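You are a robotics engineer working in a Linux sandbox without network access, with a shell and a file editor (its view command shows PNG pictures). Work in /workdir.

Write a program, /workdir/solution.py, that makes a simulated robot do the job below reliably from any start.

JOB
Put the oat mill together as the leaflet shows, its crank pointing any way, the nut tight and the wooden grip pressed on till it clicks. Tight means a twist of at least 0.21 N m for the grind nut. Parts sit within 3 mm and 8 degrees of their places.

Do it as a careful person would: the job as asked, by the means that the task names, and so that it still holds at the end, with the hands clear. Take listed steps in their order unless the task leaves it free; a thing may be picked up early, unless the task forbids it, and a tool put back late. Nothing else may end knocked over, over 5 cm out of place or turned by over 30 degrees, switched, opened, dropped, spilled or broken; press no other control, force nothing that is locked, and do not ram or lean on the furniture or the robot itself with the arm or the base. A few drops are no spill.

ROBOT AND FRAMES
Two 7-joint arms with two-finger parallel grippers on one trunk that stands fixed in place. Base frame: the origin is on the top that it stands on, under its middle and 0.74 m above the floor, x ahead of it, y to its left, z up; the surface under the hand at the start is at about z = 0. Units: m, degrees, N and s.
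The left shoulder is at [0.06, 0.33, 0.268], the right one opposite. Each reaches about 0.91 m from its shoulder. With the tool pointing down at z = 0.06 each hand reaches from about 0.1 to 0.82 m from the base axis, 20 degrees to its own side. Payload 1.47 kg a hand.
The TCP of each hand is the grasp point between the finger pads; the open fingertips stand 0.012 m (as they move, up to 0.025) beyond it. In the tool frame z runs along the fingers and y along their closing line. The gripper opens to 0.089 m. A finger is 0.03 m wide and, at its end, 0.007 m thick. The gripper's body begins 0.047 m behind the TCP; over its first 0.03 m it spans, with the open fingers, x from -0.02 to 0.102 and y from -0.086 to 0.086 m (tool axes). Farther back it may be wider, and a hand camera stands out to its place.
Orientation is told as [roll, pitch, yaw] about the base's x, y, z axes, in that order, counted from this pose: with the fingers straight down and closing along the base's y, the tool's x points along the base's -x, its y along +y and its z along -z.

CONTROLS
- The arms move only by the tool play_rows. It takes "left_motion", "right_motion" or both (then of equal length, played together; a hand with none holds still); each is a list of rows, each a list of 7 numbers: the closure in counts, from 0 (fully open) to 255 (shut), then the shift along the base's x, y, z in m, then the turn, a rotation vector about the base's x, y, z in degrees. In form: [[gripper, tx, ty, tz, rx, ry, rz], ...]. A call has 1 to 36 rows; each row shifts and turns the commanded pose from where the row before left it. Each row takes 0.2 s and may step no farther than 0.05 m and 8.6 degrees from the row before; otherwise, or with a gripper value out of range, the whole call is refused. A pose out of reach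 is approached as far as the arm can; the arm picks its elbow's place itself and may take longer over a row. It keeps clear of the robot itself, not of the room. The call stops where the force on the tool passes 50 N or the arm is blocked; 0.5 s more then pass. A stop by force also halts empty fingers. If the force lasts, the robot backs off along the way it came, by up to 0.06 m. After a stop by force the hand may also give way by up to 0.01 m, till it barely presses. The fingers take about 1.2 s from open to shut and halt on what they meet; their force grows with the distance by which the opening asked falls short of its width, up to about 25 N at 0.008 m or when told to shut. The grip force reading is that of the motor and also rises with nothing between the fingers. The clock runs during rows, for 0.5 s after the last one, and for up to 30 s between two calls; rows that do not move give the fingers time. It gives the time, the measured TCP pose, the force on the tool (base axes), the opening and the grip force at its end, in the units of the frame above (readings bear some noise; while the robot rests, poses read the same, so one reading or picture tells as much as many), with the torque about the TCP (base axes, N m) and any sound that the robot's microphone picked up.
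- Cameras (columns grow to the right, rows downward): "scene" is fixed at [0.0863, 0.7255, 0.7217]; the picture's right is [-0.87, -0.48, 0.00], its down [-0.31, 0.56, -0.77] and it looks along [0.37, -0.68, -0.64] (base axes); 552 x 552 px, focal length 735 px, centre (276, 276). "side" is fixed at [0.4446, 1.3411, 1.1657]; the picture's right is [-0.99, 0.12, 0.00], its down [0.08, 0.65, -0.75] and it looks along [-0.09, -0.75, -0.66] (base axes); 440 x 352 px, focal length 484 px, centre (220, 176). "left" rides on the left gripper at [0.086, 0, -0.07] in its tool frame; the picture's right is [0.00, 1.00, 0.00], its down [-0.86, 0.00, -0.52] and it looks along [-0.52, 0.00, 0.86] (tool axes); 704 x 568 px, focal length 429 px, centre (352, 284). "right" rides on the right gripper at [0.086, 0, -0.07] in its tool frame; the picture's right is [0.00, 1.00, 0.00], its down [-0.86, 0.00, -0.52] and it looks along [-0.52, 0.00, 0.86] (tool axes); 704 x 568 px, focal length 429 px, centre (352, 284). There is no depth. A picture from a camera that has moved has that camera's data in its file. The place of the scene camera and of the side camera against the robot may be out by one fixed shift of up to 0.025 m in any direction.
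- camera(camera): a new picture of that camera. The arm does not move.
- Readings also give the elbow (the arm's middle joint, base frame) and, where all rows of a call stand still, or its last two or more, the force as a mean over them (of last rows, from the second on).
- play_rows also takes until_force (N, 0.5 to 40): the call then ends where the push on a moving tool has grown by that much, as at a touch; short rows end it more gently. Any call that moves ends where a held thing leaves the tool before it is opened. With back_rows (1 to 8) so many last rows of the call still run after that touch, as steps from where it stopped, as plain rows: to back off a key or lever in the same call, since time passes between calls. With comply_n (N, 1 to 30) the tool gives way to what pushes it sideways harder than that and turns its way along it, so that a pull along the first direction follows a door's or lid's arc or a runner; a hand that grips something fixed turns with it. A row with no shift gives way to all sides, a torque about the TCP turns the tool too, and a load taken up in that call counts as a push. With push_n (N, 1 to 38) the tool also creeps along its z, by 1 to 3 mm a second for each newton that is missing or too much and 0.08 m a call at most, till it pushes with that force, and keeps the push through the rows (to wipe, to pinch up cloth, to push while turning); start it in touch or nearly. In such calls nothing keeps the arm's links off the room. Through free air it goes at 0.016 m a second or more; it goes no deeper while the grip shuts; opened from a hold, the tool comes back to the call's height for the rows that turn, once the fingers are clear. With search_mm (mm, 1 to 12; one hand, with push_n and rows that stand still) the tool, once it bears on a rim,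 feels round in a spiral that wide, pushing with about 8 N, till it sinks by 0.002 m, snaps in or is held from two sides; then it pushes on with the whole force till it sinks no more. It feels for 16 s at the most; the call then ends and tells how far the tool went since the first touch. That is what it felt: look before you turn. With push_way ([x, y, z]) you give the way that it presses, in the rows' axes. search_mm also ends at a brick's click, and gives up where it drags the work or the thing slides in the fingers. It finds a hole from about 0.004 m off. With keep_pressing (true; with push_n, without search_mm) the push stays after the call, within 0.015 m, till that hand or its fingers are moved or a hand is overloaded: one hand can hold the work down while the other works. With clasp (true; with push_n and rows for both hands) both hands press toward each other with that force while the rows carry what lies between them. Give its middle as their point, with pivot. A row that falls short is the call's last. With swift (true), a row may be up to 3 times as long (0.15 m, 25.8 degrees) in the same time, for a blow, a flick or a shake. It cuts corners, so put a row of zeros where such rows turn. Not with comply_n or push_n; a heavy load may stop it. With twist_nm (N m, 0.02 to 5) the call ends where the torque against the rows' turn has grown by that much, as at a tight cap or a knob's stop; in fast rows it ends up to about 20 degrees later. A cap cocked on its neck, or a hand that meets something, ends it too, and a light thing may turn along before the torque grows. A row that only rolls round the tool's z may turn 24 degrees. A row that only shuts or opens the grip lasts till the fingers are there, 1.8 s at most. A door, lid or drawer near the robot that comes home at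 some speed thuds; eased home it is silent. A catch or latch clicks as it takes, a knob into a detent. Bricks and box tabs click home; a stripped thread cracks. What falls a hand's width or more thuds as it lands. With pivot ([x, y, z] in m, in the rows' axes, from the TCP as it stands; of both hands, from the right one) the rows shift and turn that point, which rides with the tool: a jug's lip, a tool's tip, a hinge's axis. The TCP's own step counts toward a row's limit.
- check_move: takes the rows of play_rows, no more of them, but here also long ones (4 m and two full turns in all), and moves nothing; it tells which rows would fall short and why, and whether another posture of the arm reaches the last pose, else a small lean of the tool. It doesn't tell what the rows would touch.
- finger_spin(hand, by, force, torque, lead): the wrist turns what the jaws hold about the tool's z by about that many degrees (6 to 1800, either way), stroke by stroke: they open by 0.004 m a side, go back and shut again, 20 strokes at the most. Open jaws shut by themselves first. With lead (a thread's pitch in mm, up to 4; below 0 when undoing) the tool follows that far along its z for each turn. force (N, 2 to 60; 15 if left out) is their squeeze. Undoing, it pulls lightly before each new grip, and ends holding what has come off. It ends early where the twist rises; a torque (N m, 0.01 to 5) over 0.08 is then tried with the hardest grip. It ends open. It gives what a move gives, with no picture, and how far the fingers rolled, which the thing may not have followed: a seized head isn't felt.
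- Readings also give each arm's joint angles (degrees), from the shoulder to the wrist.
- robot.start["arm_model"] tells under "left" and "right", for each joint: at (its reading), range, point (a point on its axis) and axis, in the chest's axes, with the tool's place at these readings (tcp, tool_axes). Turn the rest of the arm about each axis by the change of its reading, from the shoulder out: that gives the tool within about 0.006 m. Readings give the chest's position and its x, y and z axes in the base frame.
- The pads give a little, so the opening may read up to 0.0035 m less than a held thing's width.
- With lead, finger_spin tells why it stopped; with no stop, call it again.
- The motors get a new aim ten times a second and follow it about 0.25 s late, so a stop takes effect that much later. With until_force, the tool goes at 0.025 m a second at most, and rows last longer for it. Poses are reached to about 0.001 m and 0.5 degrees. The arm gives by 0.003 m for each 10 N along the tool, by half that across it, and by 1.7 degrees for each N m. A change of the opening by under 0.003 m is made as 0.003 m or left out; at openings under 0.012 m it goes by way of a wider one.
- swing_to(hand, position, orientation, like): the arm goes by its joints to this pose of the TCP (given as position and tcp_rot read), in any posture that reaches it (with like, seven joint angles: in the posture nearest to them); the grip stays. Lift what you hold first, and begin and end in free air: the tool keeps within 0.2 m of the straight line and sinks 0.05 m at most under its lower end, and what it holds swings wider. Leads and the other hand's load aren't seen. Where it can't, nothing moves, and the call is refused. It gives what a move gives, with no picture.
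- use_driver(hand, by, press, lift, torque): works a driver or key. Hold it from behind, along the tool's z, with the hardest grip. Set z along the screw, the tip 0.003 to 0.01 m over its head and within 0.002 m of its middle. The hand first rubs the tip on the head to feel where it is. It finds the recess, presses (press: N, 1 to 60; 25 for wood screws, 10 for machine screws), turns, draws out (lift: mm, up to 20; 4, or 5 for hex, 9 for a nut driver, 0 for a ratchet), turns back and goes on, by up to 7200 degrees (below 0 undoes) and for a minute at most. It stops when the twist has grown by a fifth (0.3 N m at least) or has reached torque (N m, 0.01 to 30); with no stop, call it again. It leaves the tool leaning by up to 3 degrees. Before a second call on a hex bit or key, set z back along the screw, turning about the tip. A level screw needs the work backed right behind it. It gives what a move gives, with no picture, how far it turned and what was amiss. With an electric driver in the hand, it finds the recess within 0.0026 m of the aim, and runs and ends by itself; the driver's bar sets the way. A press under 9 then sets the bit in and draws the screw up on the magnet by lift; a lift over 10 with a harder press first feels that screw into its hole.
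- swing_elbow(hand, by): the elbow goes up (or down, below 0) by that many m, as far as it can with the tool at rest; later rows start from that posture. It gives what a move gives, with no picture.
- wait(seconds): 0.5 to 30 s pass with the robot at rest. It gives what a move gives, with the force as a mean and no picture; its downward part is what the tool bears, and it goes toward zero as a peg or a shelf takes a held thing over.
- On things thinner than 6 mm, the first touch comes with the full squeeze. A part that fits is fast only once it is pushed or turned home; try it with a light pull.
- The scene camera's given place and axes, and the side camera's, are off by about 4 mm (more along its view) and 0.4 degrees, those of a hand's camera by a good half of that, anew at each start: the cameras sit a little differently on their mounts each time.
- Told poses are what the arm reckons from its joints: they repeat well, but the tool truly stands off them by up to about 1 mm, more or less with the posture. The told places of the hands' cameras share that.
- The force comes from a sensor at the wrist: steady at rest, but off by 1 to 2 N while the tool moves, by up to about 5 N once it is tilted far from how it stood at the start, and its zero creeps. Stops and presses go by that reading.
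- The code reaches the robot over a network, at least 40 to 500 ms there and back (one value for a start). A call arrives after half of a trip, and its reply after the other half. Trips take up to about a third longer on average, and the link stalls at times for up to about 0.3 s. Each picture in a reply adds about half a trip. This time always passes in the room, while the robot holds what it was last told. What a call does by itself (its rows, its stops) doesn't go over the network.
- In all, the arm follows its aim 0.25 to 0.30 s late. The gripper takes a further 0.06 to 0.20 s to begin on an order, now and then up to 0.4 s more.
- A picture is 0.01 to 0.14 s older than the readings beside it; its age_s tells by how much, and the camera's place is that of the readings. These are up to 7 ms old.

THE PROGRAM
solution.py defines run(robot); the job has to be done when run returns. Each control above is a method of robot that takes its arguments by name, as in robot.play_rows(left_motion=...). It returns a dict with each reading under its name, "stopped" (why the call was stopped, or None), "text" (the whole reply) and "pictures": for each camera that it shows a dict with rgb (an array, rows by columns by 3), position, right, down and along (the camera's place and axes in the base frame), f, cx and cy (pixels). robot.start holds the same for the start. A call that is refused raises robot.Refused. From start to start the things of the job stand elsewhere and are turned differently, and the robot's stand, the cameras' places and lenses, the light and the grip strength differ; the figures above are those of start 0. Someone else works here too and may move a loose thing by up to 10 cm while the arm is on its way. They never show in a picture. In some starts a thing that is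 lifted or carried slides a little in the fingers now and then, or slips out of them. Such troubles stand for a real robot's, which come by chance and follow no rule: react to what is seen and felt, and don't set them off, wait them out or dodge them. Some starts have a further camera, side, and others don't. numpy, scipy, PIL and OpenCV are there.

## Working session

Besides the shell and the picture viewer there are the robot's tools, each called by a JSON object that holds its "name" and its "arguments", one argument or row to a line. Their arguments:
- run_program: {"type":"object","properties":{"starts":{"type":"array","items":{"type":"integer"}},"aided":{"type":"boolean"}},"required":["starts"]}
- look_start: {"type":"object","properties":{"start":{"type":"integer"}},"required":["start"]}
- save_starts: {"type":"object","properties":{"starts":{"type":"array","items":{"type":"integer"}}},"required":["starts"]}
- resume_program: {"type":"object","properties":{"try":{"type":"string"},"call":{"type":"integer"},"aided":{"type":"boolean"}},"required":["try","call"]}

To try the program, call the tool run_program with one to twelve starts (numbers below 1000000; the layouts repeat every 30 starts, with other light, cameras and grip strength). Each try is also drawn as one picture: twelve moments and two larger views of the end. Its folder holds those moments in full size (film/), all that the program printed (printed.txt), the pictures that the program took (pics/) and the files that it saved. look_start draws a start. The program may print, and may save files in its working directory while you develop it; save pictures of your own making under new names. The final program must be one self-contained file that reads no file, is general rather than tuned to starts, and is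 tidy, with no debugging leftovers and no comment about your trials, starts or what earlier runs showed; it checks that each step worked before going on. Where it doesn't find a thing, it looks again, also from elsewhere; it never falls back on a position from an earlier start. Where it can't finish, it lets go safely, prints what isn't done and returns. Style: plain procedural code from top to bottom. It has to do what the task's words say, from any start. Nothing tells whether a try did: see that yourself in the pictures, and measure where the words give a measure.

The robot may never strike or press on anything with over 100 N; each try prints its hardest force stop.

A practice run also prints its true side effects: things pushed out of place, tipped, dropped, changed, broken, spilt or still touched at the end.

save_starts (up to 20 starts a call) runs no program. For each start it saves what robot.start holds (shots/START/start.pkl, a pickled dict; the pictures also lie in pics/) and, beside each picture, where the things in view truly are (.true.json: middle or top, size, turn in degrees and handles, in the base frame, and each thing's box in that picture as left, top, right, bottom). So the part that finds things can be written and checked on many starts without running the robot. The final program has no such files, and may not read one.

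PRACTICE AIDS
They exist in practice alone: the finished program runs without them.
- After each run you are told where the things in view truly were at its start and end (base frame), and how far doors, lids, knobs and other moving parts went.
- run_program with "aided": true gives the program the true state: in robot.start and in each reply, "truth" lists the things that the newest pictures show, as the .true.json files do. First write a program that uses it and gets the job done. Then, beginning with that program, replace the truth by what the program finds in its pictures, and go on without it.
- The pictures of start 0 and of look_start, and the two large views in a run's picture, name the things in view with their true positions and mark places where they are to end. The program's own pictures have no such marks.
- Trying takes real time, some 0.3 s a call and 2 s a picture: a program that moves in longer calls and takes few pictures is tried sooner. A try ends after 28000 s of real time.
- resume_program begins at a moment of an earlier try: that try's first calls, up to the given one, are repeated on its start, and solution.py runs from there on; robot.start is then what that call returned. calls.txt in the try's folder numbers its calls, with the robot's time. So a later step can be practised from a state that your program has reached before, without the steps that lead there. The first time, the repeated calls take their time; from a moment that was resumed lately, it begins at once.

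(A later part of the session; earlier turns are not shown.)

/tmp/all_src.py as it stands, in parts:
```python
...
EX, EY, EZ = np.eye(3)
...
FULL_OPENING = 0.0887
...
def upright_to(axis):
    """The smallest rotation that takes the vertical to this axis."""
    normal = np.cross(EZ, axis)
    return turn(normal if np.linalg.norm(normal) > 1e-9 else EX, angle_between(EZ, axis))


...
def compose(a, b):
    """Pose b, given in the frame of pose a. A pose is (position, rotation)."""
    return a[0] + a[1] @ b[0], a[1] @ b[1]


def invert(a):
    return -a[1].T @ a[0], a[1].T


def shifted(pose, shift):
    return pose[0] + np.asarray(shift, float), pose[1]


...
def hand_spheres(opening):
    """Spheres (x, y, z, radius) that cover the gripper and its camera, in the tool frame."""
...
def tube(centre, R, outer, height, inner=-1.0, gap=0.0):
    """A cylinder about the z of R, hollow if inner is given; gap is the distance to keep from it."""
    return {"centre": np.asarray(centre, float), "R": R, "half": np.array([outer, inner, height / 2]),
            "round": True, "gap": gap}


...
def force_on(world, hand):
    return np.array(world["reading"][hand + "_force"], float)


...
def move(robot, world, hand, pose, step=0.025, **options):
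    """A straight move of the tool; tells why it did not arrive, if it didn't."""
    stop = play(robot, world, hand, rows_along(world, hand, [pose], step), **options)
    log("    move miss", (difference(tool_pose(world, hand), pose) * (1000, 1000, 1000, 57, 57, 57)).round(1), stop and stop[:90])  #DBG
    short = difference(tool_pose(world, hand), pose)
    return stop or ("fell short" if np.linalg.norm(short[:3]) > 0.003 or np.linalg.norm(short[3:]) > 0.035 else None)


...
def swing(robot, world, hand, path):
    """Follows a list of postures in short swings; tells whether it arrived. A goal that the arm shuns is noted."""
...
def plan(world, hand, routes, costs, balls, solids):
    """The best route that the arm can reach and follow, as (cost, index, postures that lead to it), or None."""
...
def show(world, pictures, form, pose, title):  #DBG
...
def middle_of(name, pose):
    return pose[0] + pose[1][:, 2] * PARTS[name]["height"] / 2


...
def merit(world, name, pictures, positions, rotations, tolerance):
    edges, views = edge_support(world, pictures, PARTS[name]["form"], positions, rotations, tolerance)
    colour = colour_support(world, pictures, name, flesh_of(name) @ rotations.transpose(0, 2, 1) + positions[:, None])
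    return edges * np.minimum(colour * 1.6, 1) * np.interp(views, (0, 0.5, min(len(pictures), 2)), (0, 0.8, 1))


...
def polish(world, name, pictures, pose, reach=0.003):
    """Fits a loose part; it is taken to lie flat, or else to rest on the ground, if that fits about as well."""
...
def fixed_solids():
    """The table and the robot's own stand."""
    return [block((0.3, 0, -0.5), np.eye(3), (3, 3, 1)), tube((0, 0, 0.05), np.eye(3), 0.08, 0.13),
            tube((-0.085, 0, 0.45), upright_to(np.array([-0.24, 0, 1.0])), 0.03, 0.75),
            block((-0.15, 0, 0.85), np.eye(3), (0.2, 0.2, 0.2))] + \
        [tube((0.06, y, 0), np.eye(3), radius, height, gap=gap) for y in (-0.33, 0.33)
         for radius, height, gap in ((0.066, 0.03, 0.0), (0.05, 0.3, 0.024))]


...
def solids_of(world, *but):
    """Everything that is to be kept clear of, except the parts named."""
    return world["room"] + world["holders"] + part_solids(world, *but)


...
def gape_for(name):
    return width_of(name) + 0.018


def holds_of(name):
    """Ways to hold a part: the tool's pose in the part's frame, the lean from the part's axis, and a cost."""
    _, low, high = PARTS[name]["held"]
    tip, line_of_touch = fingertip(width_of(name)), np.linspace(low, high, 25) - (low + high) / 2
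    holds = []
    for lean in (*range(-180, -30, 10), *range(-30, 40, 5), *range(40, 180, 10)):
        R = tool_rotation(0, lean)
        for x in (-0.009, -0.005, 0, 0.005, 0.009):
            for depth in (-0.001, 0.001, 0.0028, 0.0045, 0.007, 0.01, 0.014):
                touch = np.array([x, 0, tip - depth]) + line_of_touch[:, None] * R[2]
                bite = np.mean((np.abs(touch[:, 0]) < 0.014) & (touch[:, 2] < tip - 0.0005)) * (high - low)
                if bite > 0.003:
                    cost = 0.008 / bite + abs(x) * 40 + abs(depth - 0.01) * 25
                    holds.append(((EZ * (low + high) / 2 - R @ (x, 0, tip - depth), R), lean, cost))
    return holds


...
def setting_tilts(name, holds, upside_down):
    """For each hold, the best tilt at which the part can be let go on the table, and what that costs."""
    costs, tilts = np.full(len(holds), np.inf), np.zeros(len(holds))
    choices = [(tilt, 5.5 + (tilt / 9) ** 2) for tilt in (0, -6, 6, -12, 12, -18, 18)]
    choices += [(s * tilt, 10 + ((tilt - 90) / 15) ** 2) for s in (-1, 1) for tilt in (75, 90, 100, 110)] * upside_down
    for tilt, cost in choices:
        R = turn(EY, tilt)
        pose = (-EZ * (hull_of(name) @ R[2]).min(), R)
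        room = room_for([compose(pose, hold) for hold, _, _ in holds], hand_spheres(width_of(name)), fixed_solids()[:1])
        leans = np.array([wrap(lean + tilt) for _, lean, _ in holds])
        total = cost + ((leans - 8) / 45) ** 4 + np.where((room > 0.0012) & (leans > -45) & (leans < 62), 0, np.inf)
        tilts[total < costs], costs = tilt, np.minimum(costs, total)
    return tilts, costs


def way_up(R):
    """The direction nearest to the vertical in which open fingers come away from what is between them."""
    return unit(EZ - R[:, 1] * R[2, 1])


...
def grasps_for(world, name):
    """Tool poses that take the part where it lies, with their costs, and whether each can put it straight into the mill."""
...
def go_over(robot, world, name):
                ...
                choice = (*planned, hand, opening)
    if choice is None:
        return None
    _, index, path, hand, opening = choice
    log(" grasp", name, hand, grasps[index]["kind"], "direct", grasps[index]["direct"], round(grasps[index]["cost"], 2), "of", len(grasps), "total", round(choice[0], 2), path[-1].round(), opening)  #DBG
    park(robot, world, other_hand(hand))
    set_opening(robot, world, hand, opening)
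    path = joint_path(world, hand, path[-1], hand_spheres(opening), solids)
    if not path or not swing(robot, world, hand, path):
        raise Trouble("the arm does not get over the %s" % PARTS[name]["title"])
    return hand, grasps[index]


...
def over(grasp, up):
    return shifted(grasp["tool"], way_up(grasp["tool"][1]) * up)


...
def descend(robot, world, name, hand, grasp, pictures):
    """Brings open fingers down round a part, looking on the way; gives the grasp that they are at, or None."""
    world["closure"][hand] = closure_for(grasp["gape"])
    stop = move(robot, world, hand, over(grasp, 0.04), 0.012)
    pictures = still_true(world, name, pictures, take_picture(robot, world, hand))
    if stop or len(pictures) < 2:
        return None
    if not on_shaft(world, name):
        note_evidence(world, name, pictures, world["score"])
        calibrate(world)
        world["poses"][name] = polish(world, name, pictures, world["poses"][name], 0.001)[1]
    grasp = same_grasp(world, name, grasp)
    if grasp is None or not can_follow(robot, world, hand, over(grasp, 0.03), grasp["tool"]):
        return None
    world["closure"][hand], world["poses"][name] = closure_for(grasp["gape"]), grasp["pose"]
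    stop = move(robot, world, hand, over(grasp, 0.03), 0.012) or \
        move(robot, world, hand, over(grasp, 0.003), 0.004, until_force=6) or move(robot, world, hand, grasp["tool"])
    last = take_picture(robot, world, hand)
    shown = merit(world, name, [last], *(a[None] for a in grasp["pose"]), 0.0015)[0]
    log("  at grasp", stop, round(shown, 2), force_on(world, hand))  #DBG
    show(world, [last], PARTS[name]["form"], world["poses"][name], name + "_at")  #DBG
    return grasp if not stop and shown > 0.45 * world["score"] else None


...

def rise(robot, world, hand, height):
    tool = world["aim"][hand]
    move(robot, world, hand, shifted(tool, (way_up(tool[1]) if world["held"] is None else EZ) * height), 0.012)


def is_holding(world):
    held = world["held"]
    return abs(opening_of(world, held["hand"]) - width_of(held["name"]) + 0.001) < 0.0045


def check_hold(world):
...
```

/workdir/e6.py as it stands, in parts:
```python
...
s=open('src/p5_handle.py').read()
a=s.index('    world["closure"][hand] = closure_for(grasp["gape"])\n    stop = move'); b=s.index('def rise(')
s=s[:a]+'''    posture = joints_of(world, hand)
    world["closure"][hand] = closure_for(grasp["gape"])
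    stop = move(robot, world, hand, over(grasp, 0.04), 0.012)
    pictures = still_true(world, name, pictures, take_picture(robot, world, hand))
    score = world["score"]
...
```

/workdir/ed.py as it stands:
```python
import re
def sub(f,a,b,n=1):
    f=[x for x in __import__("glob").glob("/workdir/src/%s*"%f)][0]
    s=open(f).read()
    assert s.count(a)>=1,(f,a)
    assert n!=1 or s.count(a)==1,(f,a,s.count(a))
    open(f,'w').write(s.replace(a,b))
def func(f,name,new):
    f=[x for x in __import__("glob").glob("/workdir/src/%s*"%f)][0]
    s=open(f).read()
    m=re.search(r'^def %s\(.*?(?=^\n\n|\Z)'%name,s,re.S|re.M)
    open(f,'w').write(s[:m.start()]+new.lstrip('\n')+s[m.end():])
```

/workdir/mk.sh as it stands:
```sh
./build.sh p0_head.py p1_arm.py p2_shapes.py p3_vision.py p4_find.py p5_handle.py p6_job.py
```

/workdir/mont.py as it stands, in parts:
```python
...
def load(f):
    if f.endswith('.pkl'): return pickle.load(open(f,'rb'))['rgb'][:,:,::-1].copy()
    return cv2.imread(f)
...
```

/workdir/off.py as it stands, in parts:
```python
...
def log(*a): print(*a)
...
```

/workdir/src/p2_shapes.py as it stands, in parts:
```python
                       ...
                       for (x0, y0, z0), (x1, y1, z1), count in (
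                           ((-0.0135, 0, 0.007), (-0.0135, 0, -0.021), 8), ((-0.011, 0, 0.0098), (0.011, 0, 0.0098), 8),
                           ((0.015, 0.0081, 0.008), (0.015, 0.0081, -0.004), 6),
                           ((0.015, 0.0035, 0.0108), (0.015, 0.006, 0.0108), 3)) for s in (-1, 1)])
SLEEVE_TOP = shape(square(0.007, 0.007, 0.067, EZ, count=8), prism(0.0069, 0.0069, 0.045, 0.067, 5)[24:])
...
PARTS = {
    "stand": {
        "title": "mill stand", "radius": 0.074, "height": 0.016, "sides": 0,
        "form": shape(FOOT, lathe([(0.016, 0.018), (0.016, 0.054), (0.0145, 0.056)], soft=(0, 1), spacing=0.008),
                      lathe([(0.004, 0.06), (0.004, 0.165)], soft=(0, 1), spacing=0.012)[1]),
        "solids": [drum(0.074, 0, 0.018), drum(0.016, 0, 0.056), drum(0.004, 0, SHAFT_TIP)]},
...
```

```bash
cd /workdir && python3 - <<'P'
from ed import *
sub('p2','''((-0.0135, 0, 0.007), (-0.0135, 0, -0.021), 8), ((-0.011, 0, 0.0098), (0.011, 0, 0.0098), 8),
                           ((0.015, 0.0081, 0.008), (0.015, 0.0081, -0.004), 6),
                           ((0.015, 0.0035, 0.0108), (0.015, 0.006, 0.0108), 3))''','''((-0.0135, 0, 0.007), (-0.0135, 0, -0.021), 8), ((-0.011, 0, 0.0094), (0.011, 0, 0.0094), 8),
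                           ((0.015, 0.0081, 0.008), (0.015, 0.0081, -0.004), 6),
                           ((0.015, 0.0035, 0.0104), (0.015, 0.006, 0.0104), 3))''')
sub('p4','''        [tube((0.06, y, 0), np.eye(3), radius, height, gap=gap) for y in (-0.33, 0.33)
         for radius, height, gap in ((0.066, 0.03, 0.0), (0.05, 0.3, 0.024))]''','''        [tube((0.06, y, 0), np.eye(3), 0.063, 0.31, gap=0.021) for y in (-0.33, 0.33)]''')
sub('p5','''        for x in (-0.009, -0.005, 0, 0.005, 0.009):''','''        for x in (-0.012, -0.009, -0.005, 0, 0.005, 0.009, 0.012):''')
sub('p5','''(np.abs(touch[:, 0]) < 0.014)''','''(np.abs(touch[:, 0]) < 0.0118)''')
sub('p5','''    choices = [(tilt, 5.5 + (tilt / 9) ** 2) for tilt in (0, -6, 6, -12, 12, -18, 18)]''','''    limit = {"collar": 42, "bed": 30, "runner": 30, "nut": 24, "hopper": 24, "sleeve": 6}.get(name, 18)
    choices = [(tilt, 5.5 + (2 * tilt / limit) ** 2) for tilt in range(-limit, limit + 1, 6)]''')
sub('p5','''    shown = merit(world, name, [last], *(a[None] for a in grasp["pose"]), 0.0015)[0]
    log("  at grasp", stop, round(shown, 2), force_on(world, hand))  #DBG
    show(world, [last], PARTS[name]["form"], world["poses"][name], name + "_at")  #DBG
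    return grasp if not stop and shown > 0.45 * world["score"] else None''','''    score, pose = polish(world, name, [last], grasp["pose"])
    moved = np.linalg.norm(middle_of(name, pose) - middle_of(name, grasp["pose"]))
    log("  at grasp", stop, round(score, 2), round(moved * 1000, 1), force_on(world, hand))  #DBG
    show(world, [last], PARTS[name]["form"], world["poses"][name], name + "_at")  #DBG
    return grasp if not stop and score > 0.45 * world["score"] and moved < 0.005 else None''')
sub('p5','''    if not path or not swing(robot, world, hand, path):
        raise''','''    if not path or not swing(robot, world, hand, path):
        world["misses"].append((hand, grasps[index]["tool"]))
        raise''')
func('p5','rise','''
def rise(robot, world, hand, height):
    """Takes the hand up; an empty one that is held up backs off along its fingers first."""
    tool = world["aim"][hand]
    way = (EZ if world["held"] else way_up(tool[1])) * height
    if move(robot, world, hand, shifted(tool, way), 0.012) and not world["held"]:
        back = -0.03 * tool[1][:, 2]
        move(robot, world, hand, shifted(world["aim"][hand], back), 0.008, until_force=10)
        move(robot, world, hand, shifted(tool, way + back), 0.012)
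''')
P
cat > t_b.py <<'P'
exec(open('off.py').read())
import time
w=pickle.load(open('runs/026_start8/world_collar.pkl','rb'))
w["room"] = fixed_solids() + [s for s in w["room"] if not (s["round"] or s["centre"][2] < -0.4 or s["centre"][0] < -0.1)]
name='collar'
for pose in (w['poses'][name], (np.array([0.1628,-0.3468,0.0055]),upright_to(np.array([-0.44,-0.01,0.9]))), (np.array([0.157,-0.3468,0.0]),np.eye(3))):
    w['poses'][name]=pose
    t=time.time(); grasps=grasps_for(w,name); print(len(grasps),time.time()-t)
    if not grasps: continue
    lift=0.085
    routes = [[over(grasp, up) for up in (lift, lift / 2, 0)] for grasp in grasps]
    costs, solids = np.array([grasp["cost"] for grasp in grasps]), solids_of(w)
    for g in sorted(grasps,key=lambda g:g['cost'])[:12]: print(g['kind'],round(g['cost'],2),g['direct'],g['tool'][1][:,2].round(2),g['tool'][1][:,0].round(2),g['gape'],(compose(invert(g['tool']),(middle_of(name,pose),np.eye(3)))[0]*1000).round(1))
    for op in (FULL_OPENING,gape_for(name)):
        t=time.time();p=plan(w,'right',routes,costs,hand_spheres(op),solids);print(p and (p[0],grasps[p[1]]['kind'],p[2]),time.time()-t)
P
python3 t_b.py
```

```text
12 0.7543447017669678
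(345, -70, True) 11.41 False [-0.46  0.25 -0.85] [ 0.87 -0.07 -0.49] 0.041999999999999996 [ 9.   0.  23.9]
(180, 90, True) 12.69 False [-0.75 -0.   -0.66] [-0.66 -0.01  0.75] 0.041999999999999996 [-12.    0.   23.9]
(165, 90, True) 12.99 False [-0.73  0.26 -0.63] [-0.66 -0.01  0.75] 0.041999999999999996 [-12.    0.   20.4]
(150, 80, True) 13.42 False [-0.53  0.49 -0.69] [-0.76  0.07  0.64] 0.041999999999999996 [-12.    0.   23.9]
(345, -80, True) 13.43 False [-0.6   0.26 -0.75] [ 0.77 -0.03 -0.63] 0.041999999999999996 [12.   0.  23.9]
(150, 90, True) 13.55 False [-0.66  0.5  -0.56] [-0.66 -0.01  0.75] 0.041999999999999996 [-12.   -0.   23.9]
(0, -80, True) 14.01 False [-0.63  0.   -0.78] [ 0.78  0.01 -0.63] 0.041999999999999996 [12.   0.  23.9]
(180, 100, True) 14.64 False [-0.86 -0.   -0.52] [-0.52 -0.01  0.86] 0.041999999999999996 [-12.    0.   20.4]
(195, 90, True) 14.73 False [-0.72 -0.26 -0.64] [-0.66 -0.01  0.75] 0.041999999999999996 [-12.   -0.   23.9]
(330, -80, True) 14.75 False [-0.53  0.49 -0.69] [ 0.76 -0.07 -0.64] 0.041999999999999996 [12.   0.  23.9]
(330, -70, True) 14.98 False [-0.39  0.47 -0.79] [ 0.84 -0.16 -0.51] 0.033 [ 9.  -0.  23.9]
(165, 100, True) 15.14 False [-0.83  0.25 -0.49] [-0.52 -0.06  0.85] 0.041999999999999996 [-12.    0.   17.9]
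  posture right 12.88 11.41 [ 28. -57. -55. 165. -28.  91.  18.] path 1
(np.float64(12.880886224954384), (345, -70, True), [array([ 27.8323, -57.0567, -55.0489, 165.1003, -27.8921,  90.5348,  18.2365])]) 0.11319804191589355
  posture right 12.88 11.41 [ 28. -57. -55. 165. -28.  91.  18.] path 1
(np.float64(12.880886224954384), (345, -70, True), [array([ 27.8323, -57.0567, -55.0489, 165.1003, -27.8921,  90.5348,  18.2365])]) 0.10971927642822266
2 1.4640777111053467
(345, 80, True) 11.95 False [-0.78  0.26 -0.57] [-0.58  0.04  0.81] 0.041999999999999996 [-12.    0.   23.9]
(345, 70, True) 13.89 False [-0.67  0.25 -0.7 ] [-0.71  0.08  0.7 ] 0.033 [-9.   0.  23.9]
  posture right 16.4 11.95 [  27.   42.  -53.  136. -161.  -77.  -41.] path 3
(np.float64(16.401515521045773), (345, 80, True), [array([ 52.0243,  -6.1386,  -6.6132, 144.2289, -49.7973,  29.3666,  37.9051]), array([ 34.9072,  14.7669, -32.5691, 135.6426, -83.9683, -56.6584,   2.7653]), array([  27.199 ,   41.9893,  -53.4457,  135.758 , -161.2179,  -76.5648,  -40.5451])]) 0.10356712341308594
  posture right 16.4 11.95 [  27.   42.  -53.  136. -161.  -77.  -41.] path 3
(np.float64(16.401515521045773), (345, 80, True), [array([ 52.0243,  -6.1386,  -6.6132, 144.2289, -49.7973,  29.3666,  37.9051]), array([ 34.9072,  14.7669, -32.5691, 135.6426, -83.9683, -56.6584,   2.7653]), array([  27.199 ,   41.9893,  -53.4457,  135.758 , -161.2179,  -76.5648,  -40.5451])]) 0.07894754409790039
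0 1.4088685512542725
```

```bash
cd /workdir && ./mk.sh && python3 -c "import solution" && cat lg.sh
```

```text
#!/bin/bash
# lg.sh RUN : condensed log
d=$(ls -d /workdir/runs/$(printf %03d $1)_*${2:+start$2})
grep -v "^survey\|^flat\|posture\|mounts\|move miss.*None$\|fingers\|DUMP" $d/log.txt | sed 's/the force on the tool changed by as much as was asked; the commanded pose now lies on the row.s line, as far along as the tool got/TOUCH/; s/stopped in row \([0-9]*\) ([a-z]* hand)/r\1/; s/; the commanded pose is now the.*one//; s/  */ /g' | cut -c1-${W:-170}
```

{"name": "run_program", "arguments": {
  "starts": [8,10,17,15,26,27,28,19,23,21,22,9],
  "aided": true
}}

```text
start 8: the program ran to its end; ended at 1033 s after 441 calls; force stops 0; side effects: none; picture: runs/029_start8/film.png
truly, at the start (base frame, m): mill stand middle [0.201, -0.116, 0.085], turned -153.0 degrees; flour pan middle [0.347, 0.276, 0.023], turned -157.0 degrees; grey bed stone middle [0.206, 0.088, 0.019], turned 137.0 degrees; square drive sleeve middle [0.368, -0.445, 0.044], turned -90.0 degrees; beige runner stone middle [0.141, 0.224, 0.011], turned 131.0 degrees; copper hopper middle [0.298, -0.344, 0.026], turned 51.0 degrees; black crank middle [0.368, -0.324, 0.033], turned -90.0 degrees; white collar middle [0.167, -0.348, 0.011], turned 41.0 degrees; grind nut middle [0.213, -0.305, 0.018], turned -90.0 degrees; wooden grip middle [0.405, -0.435, 0.023], turned 46.0 degrees; teal washcloth middle [0.255, -0.58, 0.023], its own corners [[0.25, -0.589, 0.003], [0.363, -0.602, 0.005], [0.304, -0.633, 0.036], [0.126, -0.607, 0.003]], 26% lying open; parts board middle [0.293, -0.375, 0.013], turned -90.0 degrees; oat mill leaflet middle [0.542, -0.143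, 0.133], turned -88.0 degrees; parts board middle [0.293, 0.175, 0.005], turned -90.0 degrees
truly, at the end (base frame, m): mill stand middle [0.201, -0.116, 0.085], turned -153.0 degrees; flour pan middle [0.201, -0.117, 0.031], turned 22.0 degrees; grey bed stone middle [0.2, -0.116, 0.065], turned 136.0 degrees; square drive sleeve middle [0.201, -0.116, 0.107], turned -29.0 degrees; beige runner stone middle [0.201, -0.116, 0.085], turned 150.0 degrees; copper hopper middle [0.201, -0.116, 0.112], turned -28.0 degrees; black crank middle [0.226, -0.13, 0.14], turned -28.0 degrees; white collar middle [0.201, -0.116, 0.148], turned -175.0 degrees; grind nut middle [0.201, -0.116, 0.16], turned -9.0 degrees; wooden grip middle [0.259, -0.147, 0.151], turned 159.0 degrees
The oat mill is put together.

start 10: the program ran to its end; ended at 923 s after 398 calls; force stops 0; side effects: none; picture: runs/029_start10/film.png
truly, at the start (base frame, m): mill stand middle [0.213, 0.055, 0.085], turned -6.0 degrees; flour pan middle [0.342, 0.35, 0.023], turned 26.0 degrees; grey bed stone middle [0.139, 0.222, 0.009], turned -88.0 degrees; square drive sleeve middle [0.368, -0.345, 0.044], turned -90.0 degrees; beige runner stone middle [0.218, 0.305, 0.021], turned -90.0 degrees; copper hopper middle [0.288, -0.215, 0.026], turned -90.0 degrees; black crank middle [0.368, -0.224, 0.033], turned -90.0 degrees; white collar middle [0.166, -0.288, 0.01], turned 75.0 degrees; grind nut middle [0.186, -0.207, 0.018], turned -90.0 degrees; wooden grip middle [0.311, -0.333, 0.023], turned 14.0 degrees; oat mill leaflet middle [0.536, -0.054, 0.133], turned -88.0 degrees; parts board middle [0.293, 0.275, 0.005], turned -90.0 degrees; parts board middle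 [0.293, -0.275, 0.013], turned -90.0 degrees
truly, at the end (base frame, m): mill stand middle [0.213, 0.055, 0.085], turned -6.0 degrees; flour pan middle [0.212, 0.055, 0.031], turned -180.0 degrees; grey bed stone middle [0.212, 0.055, 0.065], turned -43.0 degrees; square drive sleeve middle [0.213, 0.055, 0.108], turned -17.0 degrees; beige runner stone middle [0.213, 0.054, 0.085], turned 74.0 degrees; copper hopper middle [0.213, 0.055, 0.112], turned -107.0 degrees; black crank middle [0.204, 0.028, 0.14], turned -107.0 degrees; white collar middle [0.213, 0.055, 0.148], turned 139.0 degrees; grind nut middle [0.213, 0.055, 0.16], turned 63.0 degrees; wooden grip middle [0.193, -0.008, 0.151], turned 66.0 degrees
The oat mill is put together.

start 17: the program did not end by itself; ended at 338 s after 145 calls; force stops 0; side effects: none; picture: runs/029_start17/film.png
truly, at the start (base frame, m): mill stand middle [0.282, -0.097, 0.085], turned 140.0 degrees; flour pan middle [0.37, 0.23, 0.023], turned 39.0 degrees; grey bed stone middle [0.208, 0.092, 0.019], turned -136.0 degrees; square drive sleeve middle [0.368, -0.445, 0.044], turned -90.0 degrees; beige runner stone middle [0.133, 0.211, 0.011], turned -107.0 degrees; copper hopper middle [0.272, -0.472, 0.026], turned 146.0 degrees; black crank middle [0.368, -0.324, 0.033], turned -90.0 degrees; white collar middle [0.168, -0.365, 0.011], turned 82.0 degrees; grind nut middle [0.217, -0.368, 0.018], turned 75.0 degrees; wooden grip middle [0.226, -0.275, 0.023], turned 155.0 degrees; oat mill leaflet middle [0.543, -0.1, 0.133], turned -90.0 degrees; parts board middle [0.293, -0.375, 0.013], turned -90.0 degrees; teal washcloth middle [0.255, -0.58, 0.023], its own corners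 [[0.25, -0.589, 0.003], [0.363, -0.602, 0.005], [0.304, -0.633, 0.036], [0.126, -0.607, 0.003]], 26% lying open; parts board middle [0.289, 0.181, 0.005], turned -82.0 degrees
truly, at the end (base frame, m): mill stand middle [0.282, -0.097, 0.085], turned 140.0 degrees; flour pan middle [0.283, -0.097, 0.031], turned -22.0 degrees; grey bed stone middle [0.282, -0.097, 0.065], turned -167.0 degrees; square drive sleeve middle [0.283, -0.097, 0.108], turned -18.0 degrees; beige runner stone middle [0.283, -0.098, 0.085], turned -18.0 degrees; copper hopper middle [0.272, -0.472, 0.026], turned 146.0 degrees; black crank middle [0.368, -0.324, 0.033], turned -90.0 degrees; white collar middle [0.168, -0.365, 0.011], turned 82.0 degrees; grind nut middle [0.217, -0.368, 0.018], turned 75.0 degrees; wooden grip middle [0.22, -0.276, 0.023], turned -175.0 degrees; teal washcloth middle [0.255, -0.58, 0.023], its own corners [[0.25, -0.589, 0.003], [0.363, -0.602, 0.005], [0.304, -0.633, 0.036], [0.126, -0.607, 0.003]], 26% lying open; parts board middle [0.293, -0.375, 0.013], turned -90.0 degrees

start 15: the program ran to its end; ended at 873 s after 361 calls; force stops 0; side effects: none; picture: runs/029_start15/film.png
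truly, at the start (base frame, m): mill stand middle [0.39, -0.044, 0.085], turned 93.0 degrees; flour pan middle [0.435, 0.382, 0.023], turned 19.0 degrees; grey bed stone middle [0.322, 0.185, 0.019], turned -83.0 degrees; square drive sleeve middle [0.472, -0.349, 0.044], turned -94.0 degrees; beige runner stone middle [0.275, 0.288, 0.021], turned -135.0 degrees; copper hopper middle [0.307, -0.392, 0.024], turned 74.0 degrees; black crank middle [0.48, -0.228, 0.033], turned -94.0 degrees; white collar middle [0.283, -0.186, 0.012], turned 79.0 degrees; grind nut middle [0.304, -0.249, 0.018], turned -123.0 degrees; wooden grip middle [0.472, -0.431, 0.013], turned -130.0 degrees; parts board middle [0.402, -0.274, 0.013], turned -94.0 degrees; parts board middle [0.383, 0.263, 0.005], turned -83.0 degrees; oat mill leaflet middle [0.652, -0.008, 0.133], turned -90.0 degrees; teal washcloth middle [0.355, -0.48, 0.023], its own corners [[0.35, -0.489, 0.003], [0.463, -0.502, 0.005], [0.404, -0.533, 0.036], [0.226, -0.507, 0.003]], 26% lying open
truly, at the end (base frame, m): mill stand middle [0.39, -0.044, 0.085], turned 93.0 degrees; flour pan middle [0.39, -0.043, 0.031], turned -56.0 degrees; grey bed stone middle [0.39, -0.045, 0.065], turned -129.0 degrees; square drive sleeve middle [0.391, -0.044, 0.107], turned -46.0 degrees; beige runner stone middle [0.391, -0.044, 0.085], turned -135.0 degrees; copper hopper middle [0.391, -0.044, 0.112], turned 134.0 degrees; black crank middle [0.411, -0.065, 0.14], turned -46.0 degrees; white collar middle [0.391, -0.044, 0.148], turned -27.0 degrees; grind nut middle [0.39, -0.044, 0.16], turned 137.0 degrees; wooden grip middle [0.437, -0.092, 0.151], turned 62.0 degrees
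The oat mill is put together.

start 26: the program ran to its end; ended at 1089 s after 418 calls; force stops 0; side effects: none; picture: runs/029_start26/film.png
truly, at the start (base frame, m): mill stand middle [0.324, -0.076, 0.085], turned 104.0 degrees; flour pan middle [0.379, 0.227, 0.023], turned -73.0 degrees; grey bed stone middle [0.254, 0.187, 0.019], turned 10.0 degrees; square drive sleeve middle [0.427, -0.382, 0.044], turned -85.0 degrees; beige runner stone middle [0.244, 0.26, 0.021], turned 14.0 degrees; copper hopper middle [0.288, -0.429, 0.026], turned 45.0 degrees; black crank middle [0.417, -0.261, 0.033], turned -85.0 degrees; white collar middle [0.219, -0.282, 0.012], turned -84.0 degrees; grind nut middle [0.253, -0.33, 0.018], turned -143.0 degrees; wooden grip middle [0.469, -0.402, 0.023], turned -72.0 degrees; oat mill leaflet middle [0.594, -0.057, 0.133], turned -90.0 degrees; parts board middle [0.347, -0.318, 0.013], turned -85.0 degrees; parts board middle [0.332, 0.255, 0.005], turned -81.0 degrees
truly, at the end (base frame, m): mill stand middle [0.324, -0.076, 0.085], turned 104.0 degrees; flour pan middle [0.325, -0.076, 0.031], turned -133.0 degrees; grey bed stone middle [0.325, -0.076, 0.065], turned -64.0 degrees; square drive sleeve middle [0.325, -0.076, 0.108], turned -32.0 degrees; beige runner stone middle [0.325, -0.076, 0.085], turned -30.0 degrees; copper hopper middle [0.325, -0.075, 0.112], turned 58.0 degrees; black crank middle [0.35, -0.091, 0.14], turned -32.0 degrees; white collar middle [0.325, -0.076, 0.148], turned -85.0 degrees; grind nut middle [0.324, -0.076, 0.16], turned 145.0 degrees; wooden grip middle [0.382, -0.111, 0.151], turned 14.0 degrees; bath bomb press leaflet middle [0.592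, 0.4, 0.893], turned -90.0 degrees
The oat mill is put together.

start 27: the program ran to its end; ended at 918 s after 410 calls; force stops 0; side effects: none; picture: runs/029_start27/film.png
truly, at the start (base frame, m): mill stand middle [0.247, -0.026, 0.085], turned -47.0 degrees; flour pan middle [0.453, 0.296, 0.023], turned -8.0 degrees; grey bed stone middle [0.237, 0.19, 0.019], turned -176.0 degrees; square drive sleeve middle [0.418, -0.395, 0.044], turned -90.0 degrees; beige runner stone middle [0.199, 0.287, 0.011], turned -155.0 degrees; copper hopper middle [0.343, -0.215, 0.026], turned -77.0 degrees; black crank middle [0.418, -0.274, 0.033], turned -90.0 degrees; white collar middle [0.218, -0.37, 0.011], turned 30.0 degrees; grind nut middle [0.23, -0.257, 0.018], turned 145.0 degrees; wooden grip middle [0.272, -0.414, 0.023], turned -42.0 degrees; oat mill leaflet middle [0.595, -0.054, 0.133], turned -90.0 degrees; parts board middle [0.343, -0.325, 0.013], turned -90.0 degrees; parts board middle [0.346, 0.237, 0.005], turned -93.0 degrees; teal washcloth middle [0.305, -0.53, 0.023], its own corners [[0.3, -0.539, 0.003], [0.413, -0.552, 0.005], [0.354, -0.583, 0.036], [0.176, -0.557, 0.003]], 26% lying open
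truly, at the end (base frame, m): mill stand middle [0.244, -0.031, 0.085], turned -51.0 degrees; flour pan middle [0.244, -0.032, 0.031], turned -72.0 degrees; grey bed stone middle [0.244, -0.031, 0.065], turned -166.0 degrees; square drive sleeve middle [0.245, -0.031, 0.108], turned -32.0 degrees; beige runner stone middle [0.245, -0.032, 0.085], turned -120.0 degrees; copper hopper middle [0.245, -0.031, 0.112], turned -32.0 degrees; black crank middle [0.269, -0.047, 0.14], turned -33.0 degrees; white collar middle [0.244, -0.031, 0.148], turned 10.0 degrees; grind nut middle [0.244, -0.031, 0.16], turned -133.0 degrees; wooden grip middle [0.301, -0.067, 0.151], turned 166.0 degrees; bath bomb press leaflet middle [0.592, 0.4, 0.893], turned -90.0 degrees
The oat mill is put together.

start 28: the program ran to its end; ended at 600 s after 299 calls; force stops 0; side effects: none; picture: runs/029_start28/film.png
truly, at the start (base frame, m): mill stand middle [0.313, -0.064, 0.085], turned 3.0 degrees; flour pan middle [0.445, 0.286, 0.023], turned 157.0 degrees; grey bed stone middle [0.189, 0.208, 0.009], turned -123.0 degrees; square drive sleeve middle [0.418, -0.395, 0.044], turned -90.0 degrees; beige runner stone middle [0.272, 0.253, 0.021], turned -91.0 degrees; copper hopper middle [0.34, -0.294, 0.026], turned 73.0 degrees; black crank middle [0.418, -0.274, 0.033], turned -90.0 degrees; white collar middle [0.214, -0.294, 0.01], turned -158.0 degrees; grind nut middle [0.262, -0.344, 0.018], turned -135.0 degrees; wooden grip middle [0.276, -0.406, 0.023], turned 22.0 degrees; oat mill leaflet middle [0.588, -0.025, 0.133], turned -89.0 degrees; parts board middle [0.347, 0.221, 0.005], turned -91.0 degrees; parts board middle [0.343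, -0.325, 0.013], turned -90.0 degrees; teal washcloth middle [0.305, -0.53, 0.023], its own corners [[0.3, -0.539, 0.003], [0.413, -0.552, 0.005], [0.354, -0.583, 0.036], [0.176, -0.557, 0.003]], 26% lying open
truly, at the end (base frame, m): mill stand middle [0.313, -0.064, 0.085], turned 3.0 degrees; flour pan middle [0.313, -0.065, 0.031], turned 98.0 degrees; grey bed stone middle [0.313, -0.064, 0.065], turned -66.0 degrees; square drive sleeve middle [0.313, -0.064, 0.108], turned -31.0 degrees; beige runner stone middle [0.313, -0.064, 0.085], turned -121.0 degrees; copper hopper middle [0.314, -0.064, 0.112], turned 59.0 degrees; black crank middle [0.337, -0.079, 0.141], turned -31.0 degrees; white collar middle [0.147, -0.339, 0.005], turned 116.0 degrees; grind nut middle [0.262, -0.344, 0.018], turned -135.0 degrees; wooden grip middle [0.28, -0.403, 0.023], turned 34.0 degrees
Mishap: the white collar is not in the fingers
Mishap: the fingers can't get round the white collar
Mishap: the fingers can't get round the white collar
Mishap: the fingers can't get round the white collar
Mishap: the fingers can't get round the white collar
Mishap: the fingers can't get round the white collar
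Mishap: the fingers can't get round the white collar
Stopped, as the fingers can't get round the white collar. Not done: white collar, grind nut, wooden grip.

start 19: the program did not end by itself; ended at 23 s after 15 calls; force stops 0; side effects: none; picture: runs/029_start19/film.png
truly, at the start (base frame, m): mill stand middle [0.348, -0.081, 0.085], turned -104.0 degrees; flour pan middle [0.473, 0.238, 0.023], turned -18.0 degrees; grey bed stone middle [0.24, 0.167, 0.009], turned 152.0 degrees; square drive sleeve middle [0.468, -0.445, 0.044], turned -90.0 degrees; beige runner stone middle [0.318, 0.205, 0.021], turned -90.0 degrees; copper hopper middle [0.388, -0.265, 0.026], turned -96.0 degrees; black crank middle [0.468, -0.324, 0.033], turned -90.0 degrees; white collar middle [0.152, -0.345, 0.005], turned 11.0 degrees; grind nut middle [0.306, -0.385, 0.018], turned -33.0 degrees; wooden grip middle [0.308, -0.455, 0.023], turned -37.0 degrees; oat mill leaflet middle [0.651, -0.108, 0.133], turned -90.0 degrees; teal washcloth middle [0.355, -0.58, 0.023], its own corners [[0.35, -0.589, 0.003], [0.463, -0.602, 0.005], [0.404, -0.633, 0.036], [0.226, -0.607, 0.003]], 26% lying open; parts board middle [0.393, 0.175, 0.005], turned -90.0 degrees; parts board middle [0.393, -0.375, 0.013], turned -90.0 degrees
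truly, at the end (base frame, m): mill stand middle [0.348, -0.081, 0.085], turned -104.0 degrees; flour pan middle [0.473, 0.238, 0.023], turned -18.0 degrees; grey bed stone middle [0.24, 0.167, 0.009], turned 152.0 degrees; square drive sleeve middle [0.468, -0.445, 0.044], turned -90.0 degrees; beige runner stone middle [0.318, 0.205, 0.021], turned -90.0 degrees; copper hopper middle [0.388, -0.265, 0.026], turned -96.0 degrees; black crank middle [0.468, -0.324, 0.033], turned -90.0 degrees; white collar middle [0.152, -0.345, 0.005], turned 11.0 degrees; grind nut middle [0.306, -0.385, 0.018], turned -33.0 degrees; wooden grip middle [0.308, -0.455, 0.023], turned -37.0 degrees; parts board middle [0.393, -0.375, 0.013], turned -90.0 degrees; parts board middle [0.393, 0.175, 0.005], turned -90.0 degrees; teal washcloth middle [0.355, -0.58, 0.023], its own corners [[0.35, -0.589, 0.003], [0.463, -0.602, 0.005], [0.404, -0.633, 0.036], [0.226, -0.607, 0.003]], 26% lying open

start 23: the program did not end by itself; ended at 300 s after 147 calls; force stops 0; side effects: none; picture: runs/029_start23/film.png
truly, at the start (base frame, m): mill stand middle [0.325, -0.162, 0.085], turned 100.0 degrees; flour pan middle [0.385, 0.223, 0.023], turned -151.0 degrees; grey bed stone middle [0.236, 0.183, 0.019], turned -66.0 degrees; square drive sleeve middle [0.42, -0.483, 0.044], turned -90.0 degrees; beige runner stone middle [0.205, 0.103, 0.016], turned 177.0 degrees; copper hopper middle [0.335, -0.335, 0.026], turned -121.0 degrees; black crank middle [0.42, -0.362, 0.033], turned -90.0 degrees; white collar middle [0.153, -0.399, 0.005], turned -16.0 degrees; grind nut middle [0.259, -0.379, 0.018], turned -94.0 degrees; wooden grip middle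 [0.299, -0.496, 0.023], turned 28.0 degrees; oat mill leaflet middle [0.595, -0.052, 0.133], turned -91.0 degrees; teal washcloth middle [0.305, -0.63, 0.023], its own corners [[0.3, -0.639, 0.003], [0.413, -0.652, 0.005], [0.354, -0.683, 0.036], [0.176, -0.657, 0.003]], 26% lying open; parts board middle [0.354, 0.133, 0.005], turned -91.0 degrees; parts board middle [0.345, -0.413, 0.013], turned -90.0 degrees
truly, at the end (base frame, m): mill stand middle [0.325, -0.162, 0.085], turned 100.0 degrees; flour pan middle [0.325, -0.161, 0.031], turned 137.0 degrees; grey bed stone middle [0.325, -0.163, 0.065], turned 173.0 degrees; square drive sleeve middle [0.326, -0.162, 0.108], turned -31.0 degrees; beige runner stone middle [0.325, -0.163, 0.085], turned -121.0 degrees; copper hopper middle [0.335, -0.335, 0.026], turned -121.0 degrees; black crank middle [0.42, -0.362, 0.033], turned -90.0 degrees; white collar middle [0.153, -0.399, 0.005], turned -16.0 degrees; grind nut middle [0.259, -0.379, 0.018], turned -94.0 degrees; wooden grip middle [0.298, -0.491, 0.023], turned 96.0 degrees; oat mill leaflet middle [0.595, -0.052, 0.133], turned -91.0 degrees; parts board middle [0.345, -0.413, 0.013], turned -90.0 degrees; parts board middle [0.354, 0.133, 0.005], turned -91.0 degrees

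start 21: the program ran to its end; ended at 1083 s after 467 calls; force stops 0; side effects: none; picture: runs/029_start21/film.png
truly, at the start (base frame, m): mill stand middle [0.33, -0.072, 0.085], turned 65.0 degrees; flour pan middle [0.473, 0.266, 0.023], turned 180.0 degrees; grey bed stone middle [0.193, 0.133, 0.009], turned -146.0 degrees; square drive sleeve middle [0.418, -0.395, 0.044], turned -90.0 degrees; beige runner stone middle [0.199, 0.234, 0.011], turned 164.0 degrees; copper hopper middle [0.318, -0.231, 0.026], turned 140.0 degrees; black crank middle [0.418, -0.274, 0.033], turned -90.0 degrees; white collar middle [0.162, -0.237, 0.005], turned -169.0 degrees; grind nut middle [0.165, -0.292, 0.008], turned -72.0 degrees; wooden grip middle [0.287, -0.384, 0.023], turned 178.0 degrees; oat mill leaflet middle [0.598, -0.04, 0.133], turned -90.0 degrees; parts board middle [0.343, -0.325, 0.013], turned -90.0 degrees; parts board middle [0.348, 0.198, 0.005], turned -92.0 degrees; teal washcloth middle [0.305, -0.53, 0.023], its own corners [[0.3, -0.539, 0.003], [0.413, -0.552, 0.005], [0.354, -0.583, 0.036], [0.176, -0.557, 0.003]], 26% lying open
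truly, at the end (base frame, m): mill stand middle [0.33, -0.072, 0.085], turned 65.0 degrees; flour pan middle [0.33, -0.072, 0.031], turned 135.0 degrees; grey bed stone middle [0.329, -0.072, 0.065], turned -71.0 degrees; square drive sleeve middle [0.33, -0.072, 0.107], turned -30.0 degrees; beige runner stone middle [0.33, -0.072, 0.085], turned -122.0 degrees; copper hopper middle [0.331, -0.072, 0.112], turned 149.0 degrees; black crank middle [0.356, -0.087, 0.14], turned -30.0 degrees; white collar middle [0.33, -0.072, 0.148], turned 176.0 degrees; grind nut middle [0.33, -0.072, 0.16], turned -158.0 degrees; wooden grip middle [0.388, -0.105, 0.151], turned 154.0 degrees; bath bomb press leaflet middle [0.592, 0.4, 0.893], turned -90.0 degrees
Mishap: the wooden grip can't be lined up
Mishap: the wooden grip has not clicked
The oat mill is put together.

start 22: the program ran to its end; ended at 1614 s after 790 calls; force stops 0; side effects: none; picture: runs/029_start22/film.png
truly, at the start (base frame, m): mill stand middle [0.197, 0.039, 0.085], turned -29.0 degrees; flour pan middle [0.322, 0.238, 0.023], turned -19.0 degrees; grey bed stone middle [0.159, 0.2, 0.016], turned -46.0 degrees; square drive sleeve middle [0.368, -0.345, 0.044], turned -90.0 degrees; copper hopper middle [0.306, -0.362, 0.026], turned 133.0 degrees; black crank middle [0.368, -0.224, 0.033], turned -90.0 degrees; white collar middle [0.213, -0.188, 0.015], turned 167.0 degrees; grind nut middle [0.126, -0.249, 0.008], turned -171.0 degrees; wooden grip middle [0.22, -0.285, 0.023], turned 145.0 degrees; parts board middle [0.293, 0.275, 0.005], turned -90.0 degrees; oat mill leaflet middle [0.543, -0.022, 0.133], turned -90.0 degrees; parts board middle [0.293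, -0.275, 0.013], turned -90.0 degrees; teal washcloth middle [0.255, -0.48, 0.023], its own corners [[0.25, -0.489, 0.003], [0.363, -0.502, 0.005], [0.304, -0.533, 0.036], [0.126, -0.507, 0.003]], 26% lying open
truly, at the end (base frame, m): mill stand middle [0.197, 0.039, 0.085], turned -29.0 degrees; flour pan middle [0.197, 0.039, 0.031], turned 146.0 degrees; grey bed stone middle [0.196, 0.039, 0.065], turned 30.0 degrees; square drive sleeve middle [0.197, 0.039, 0.108], turned -15.0 degrees; beige runner stone middle [0.196, 0.04, 0.085], turned 165.0 degrees; copper hopper middle [0.197, 0.04, 0.112], turned -105.0 degrees; black crank middle [0.225, 0.032, 0.141], turned -15.0 degrees; white collar middle [0.13, 0.347, 0.011], turned 68.0 degrees; grind nut middle [0.126, -0.249, 0.008], turned -171.0 degrees; wooden grip middle [0.216, -0.288, 0.023], turned -146.0 degrees; bath bomb press leaflet middle [0.542, 0.45, 0.893], turned -90.0 degrees
Mishap: the beige runner stone can't be put on with this hold
Mishap: the beige runner stone is not in the fingers
Mishap: the white collar is not in the fingers
Mishap: the fingers can't get round the white collar
Mishap: the fingers can't get round the white collar
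Mishap: the fingers can't get round the white collar
Mishap: the fingers can't get round the white collar
Mishap: the fingers can't get round the white collar
Mishap: the fingers can't get round the white collar
Stopped, as the fingers can't get round the white collar. Not done: white collar, grind nut, wooden grip.

start 9: the program ran to its end; ended at 1033 s after 383 calls; force stops 0; side effects: none; picture: runs/029_start9/film.png
truly, at the start (base frame, m): mill stand middle [0.424, -0.023, 0.085], turned 163.0 degrees; flour pan middle [0.423, 0.235, 0.023], turned -54.0 degrees; grey bed stone middle [0.233, 0.216, 0.009], turned 125.0 degrees; square drive sleeve middle [0.478, -0.337, 0.044], turned -92.0 degrees; beige runner stone middle [0.265, 0.304, 0.019], turned 86.0 degrees; copper hopper middle [0.36, -0.172, 0.026], turned -100.0 degrees; black crank middle [0.482, -0.216, 0.033], turned -92.0 degrees; white collar middle [0.172, -0.256, 0.005], turned -159.0 degrees; grind nut middle [0.247, -0.238, 0.008], turned -41.0 degrees; wooden grip middle [0.42, -0.207, 0.023], turned -168.0 degrees; parts board middle [0.405, -0.264, 0.013], turned -92.0 degrees; parts board middle [0.393, 0.275, 0.005], turned -90.0 degrees; oat mill leaflet middle [0.649, -0.019, 0.133], turned -90.0 degrees; teal washcloth middle [0.355, -0.48, 0.023], its own corners [[0.35, -0.489, 0.003], [0.463, -0.502, 0.005], [0.404, -0.533, 0.036], [0.226, -0.507, 0.003]], 26% lying open
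truly, at the end (base frame, m): mill stand middle [0.424, -0.023, 0.085], turned 163.0 degrees; flour pan middle [0.425, -0.023, 0.031], turned -101.0 degrees; grey bed stone middle [0.423, -0.023, 0.065], turned 172.0 degrees; square drive sleeve middle [0.424, -0.022, 0.108], turned -42.0 degrees; beige runner stone middle [0.424, -0.022, 0.085], turned 136.0 degrees; copper hopper middle [0.424, -0.022, 0.112], turned -130.0 degrees; black crank middle [0.446, -0.041, 0.14], turned -42.0 degrees; white collar middle [0.425, -0.023, 0.148], turned -116.0 degrees; grind nut middle [0.424, -0.023, 0.16], turned 81.0 degrees; wooden grip middle [0.473, -0.065, 0.151], turned 95.0 degrees
The oat mill is put together.
```

```bash
cd /workdir && for s in 17 19 23; do echo == $s; tail -n 5 runs/029_start$s/printed.txt; tail -n 3 runs/029_start$s/log.txt | cut -c1-200; tail -n 2 runs/029_start$s/calls.txt; done; free -m; cat /sys/fs/cgroup/memory.max /sys/fs/cgroup/memory.events /sys/fs/cgroup/memory.peak 2>/dev/null; dmesg 2>/dev/null | tail -5; df -h /workdir | tail -1
```

```text
== 17
 grasp hopper right (135, 0, True) direct True 0.57 of 452 total 1.49 [ 16. -55. -51. 163. -44.  67.  81.] 0.0887
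  picture 31 right t 336.6 cpu 79 20:58:40
  look at hopper 0.94 [ 271.6 -472.    10. ] [-0.  0.  1.] -34.3 moved 1.0 ERR [-0.4  0.   0. ] tilt 0/0
144 336.6 s swing_to
145 337.1 s camera
== 19
survey sleeve [(np.float64(0.91), array([ 0.468, -0.445,  0.044])), (np.float64(0.35), array([ 0.481, -0.447,  0.044])), (np.float64(0.31), array([ 0.311, -0.386,  0.043]))] [ 0.4677 -0.4449  0.01  ] 
survey nut [(np.float64(0.91), array([ 0.305, -0.385,  0.019])), (np.float64(0.88), array([ 0.305, -0.385,  0.017])), (np.float64(0.9), array([ 0.304, -0.385,  0.018]))] [ 0.3037 -0.3858  0.0112] [0.1
survey collar [(np.float64(0.91), array([ 0.15 , -0.344,  0.008])), (np.float64(0.85), array([ 0.151, -0.345,  0.005])), (np.float64(0.88), array([ 0.151, -0.344,  0.006]))] [ 0.1486 -0.3441  0.0043] 
14 22.8 s swing_to
15 23.1 s camera
== 23
  look at runner 0.75 [ 325.6 -162.9   74. ] [ 0. -0.  1.] 59.7 moved 1.2 ERR [0.6 0.1 0. ] tilt 0/0
===== hopper t 299.4
DUMP hopper t 299.4
146 299.4 s play_rows
147 299.6 s camera
               total        used        free      shared  buff/cache   available
Mem:            3984         352        3125          13         733        3632
Swap:              0           0           0
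/dev/vda        252G  3.7G   78G   5% /
```

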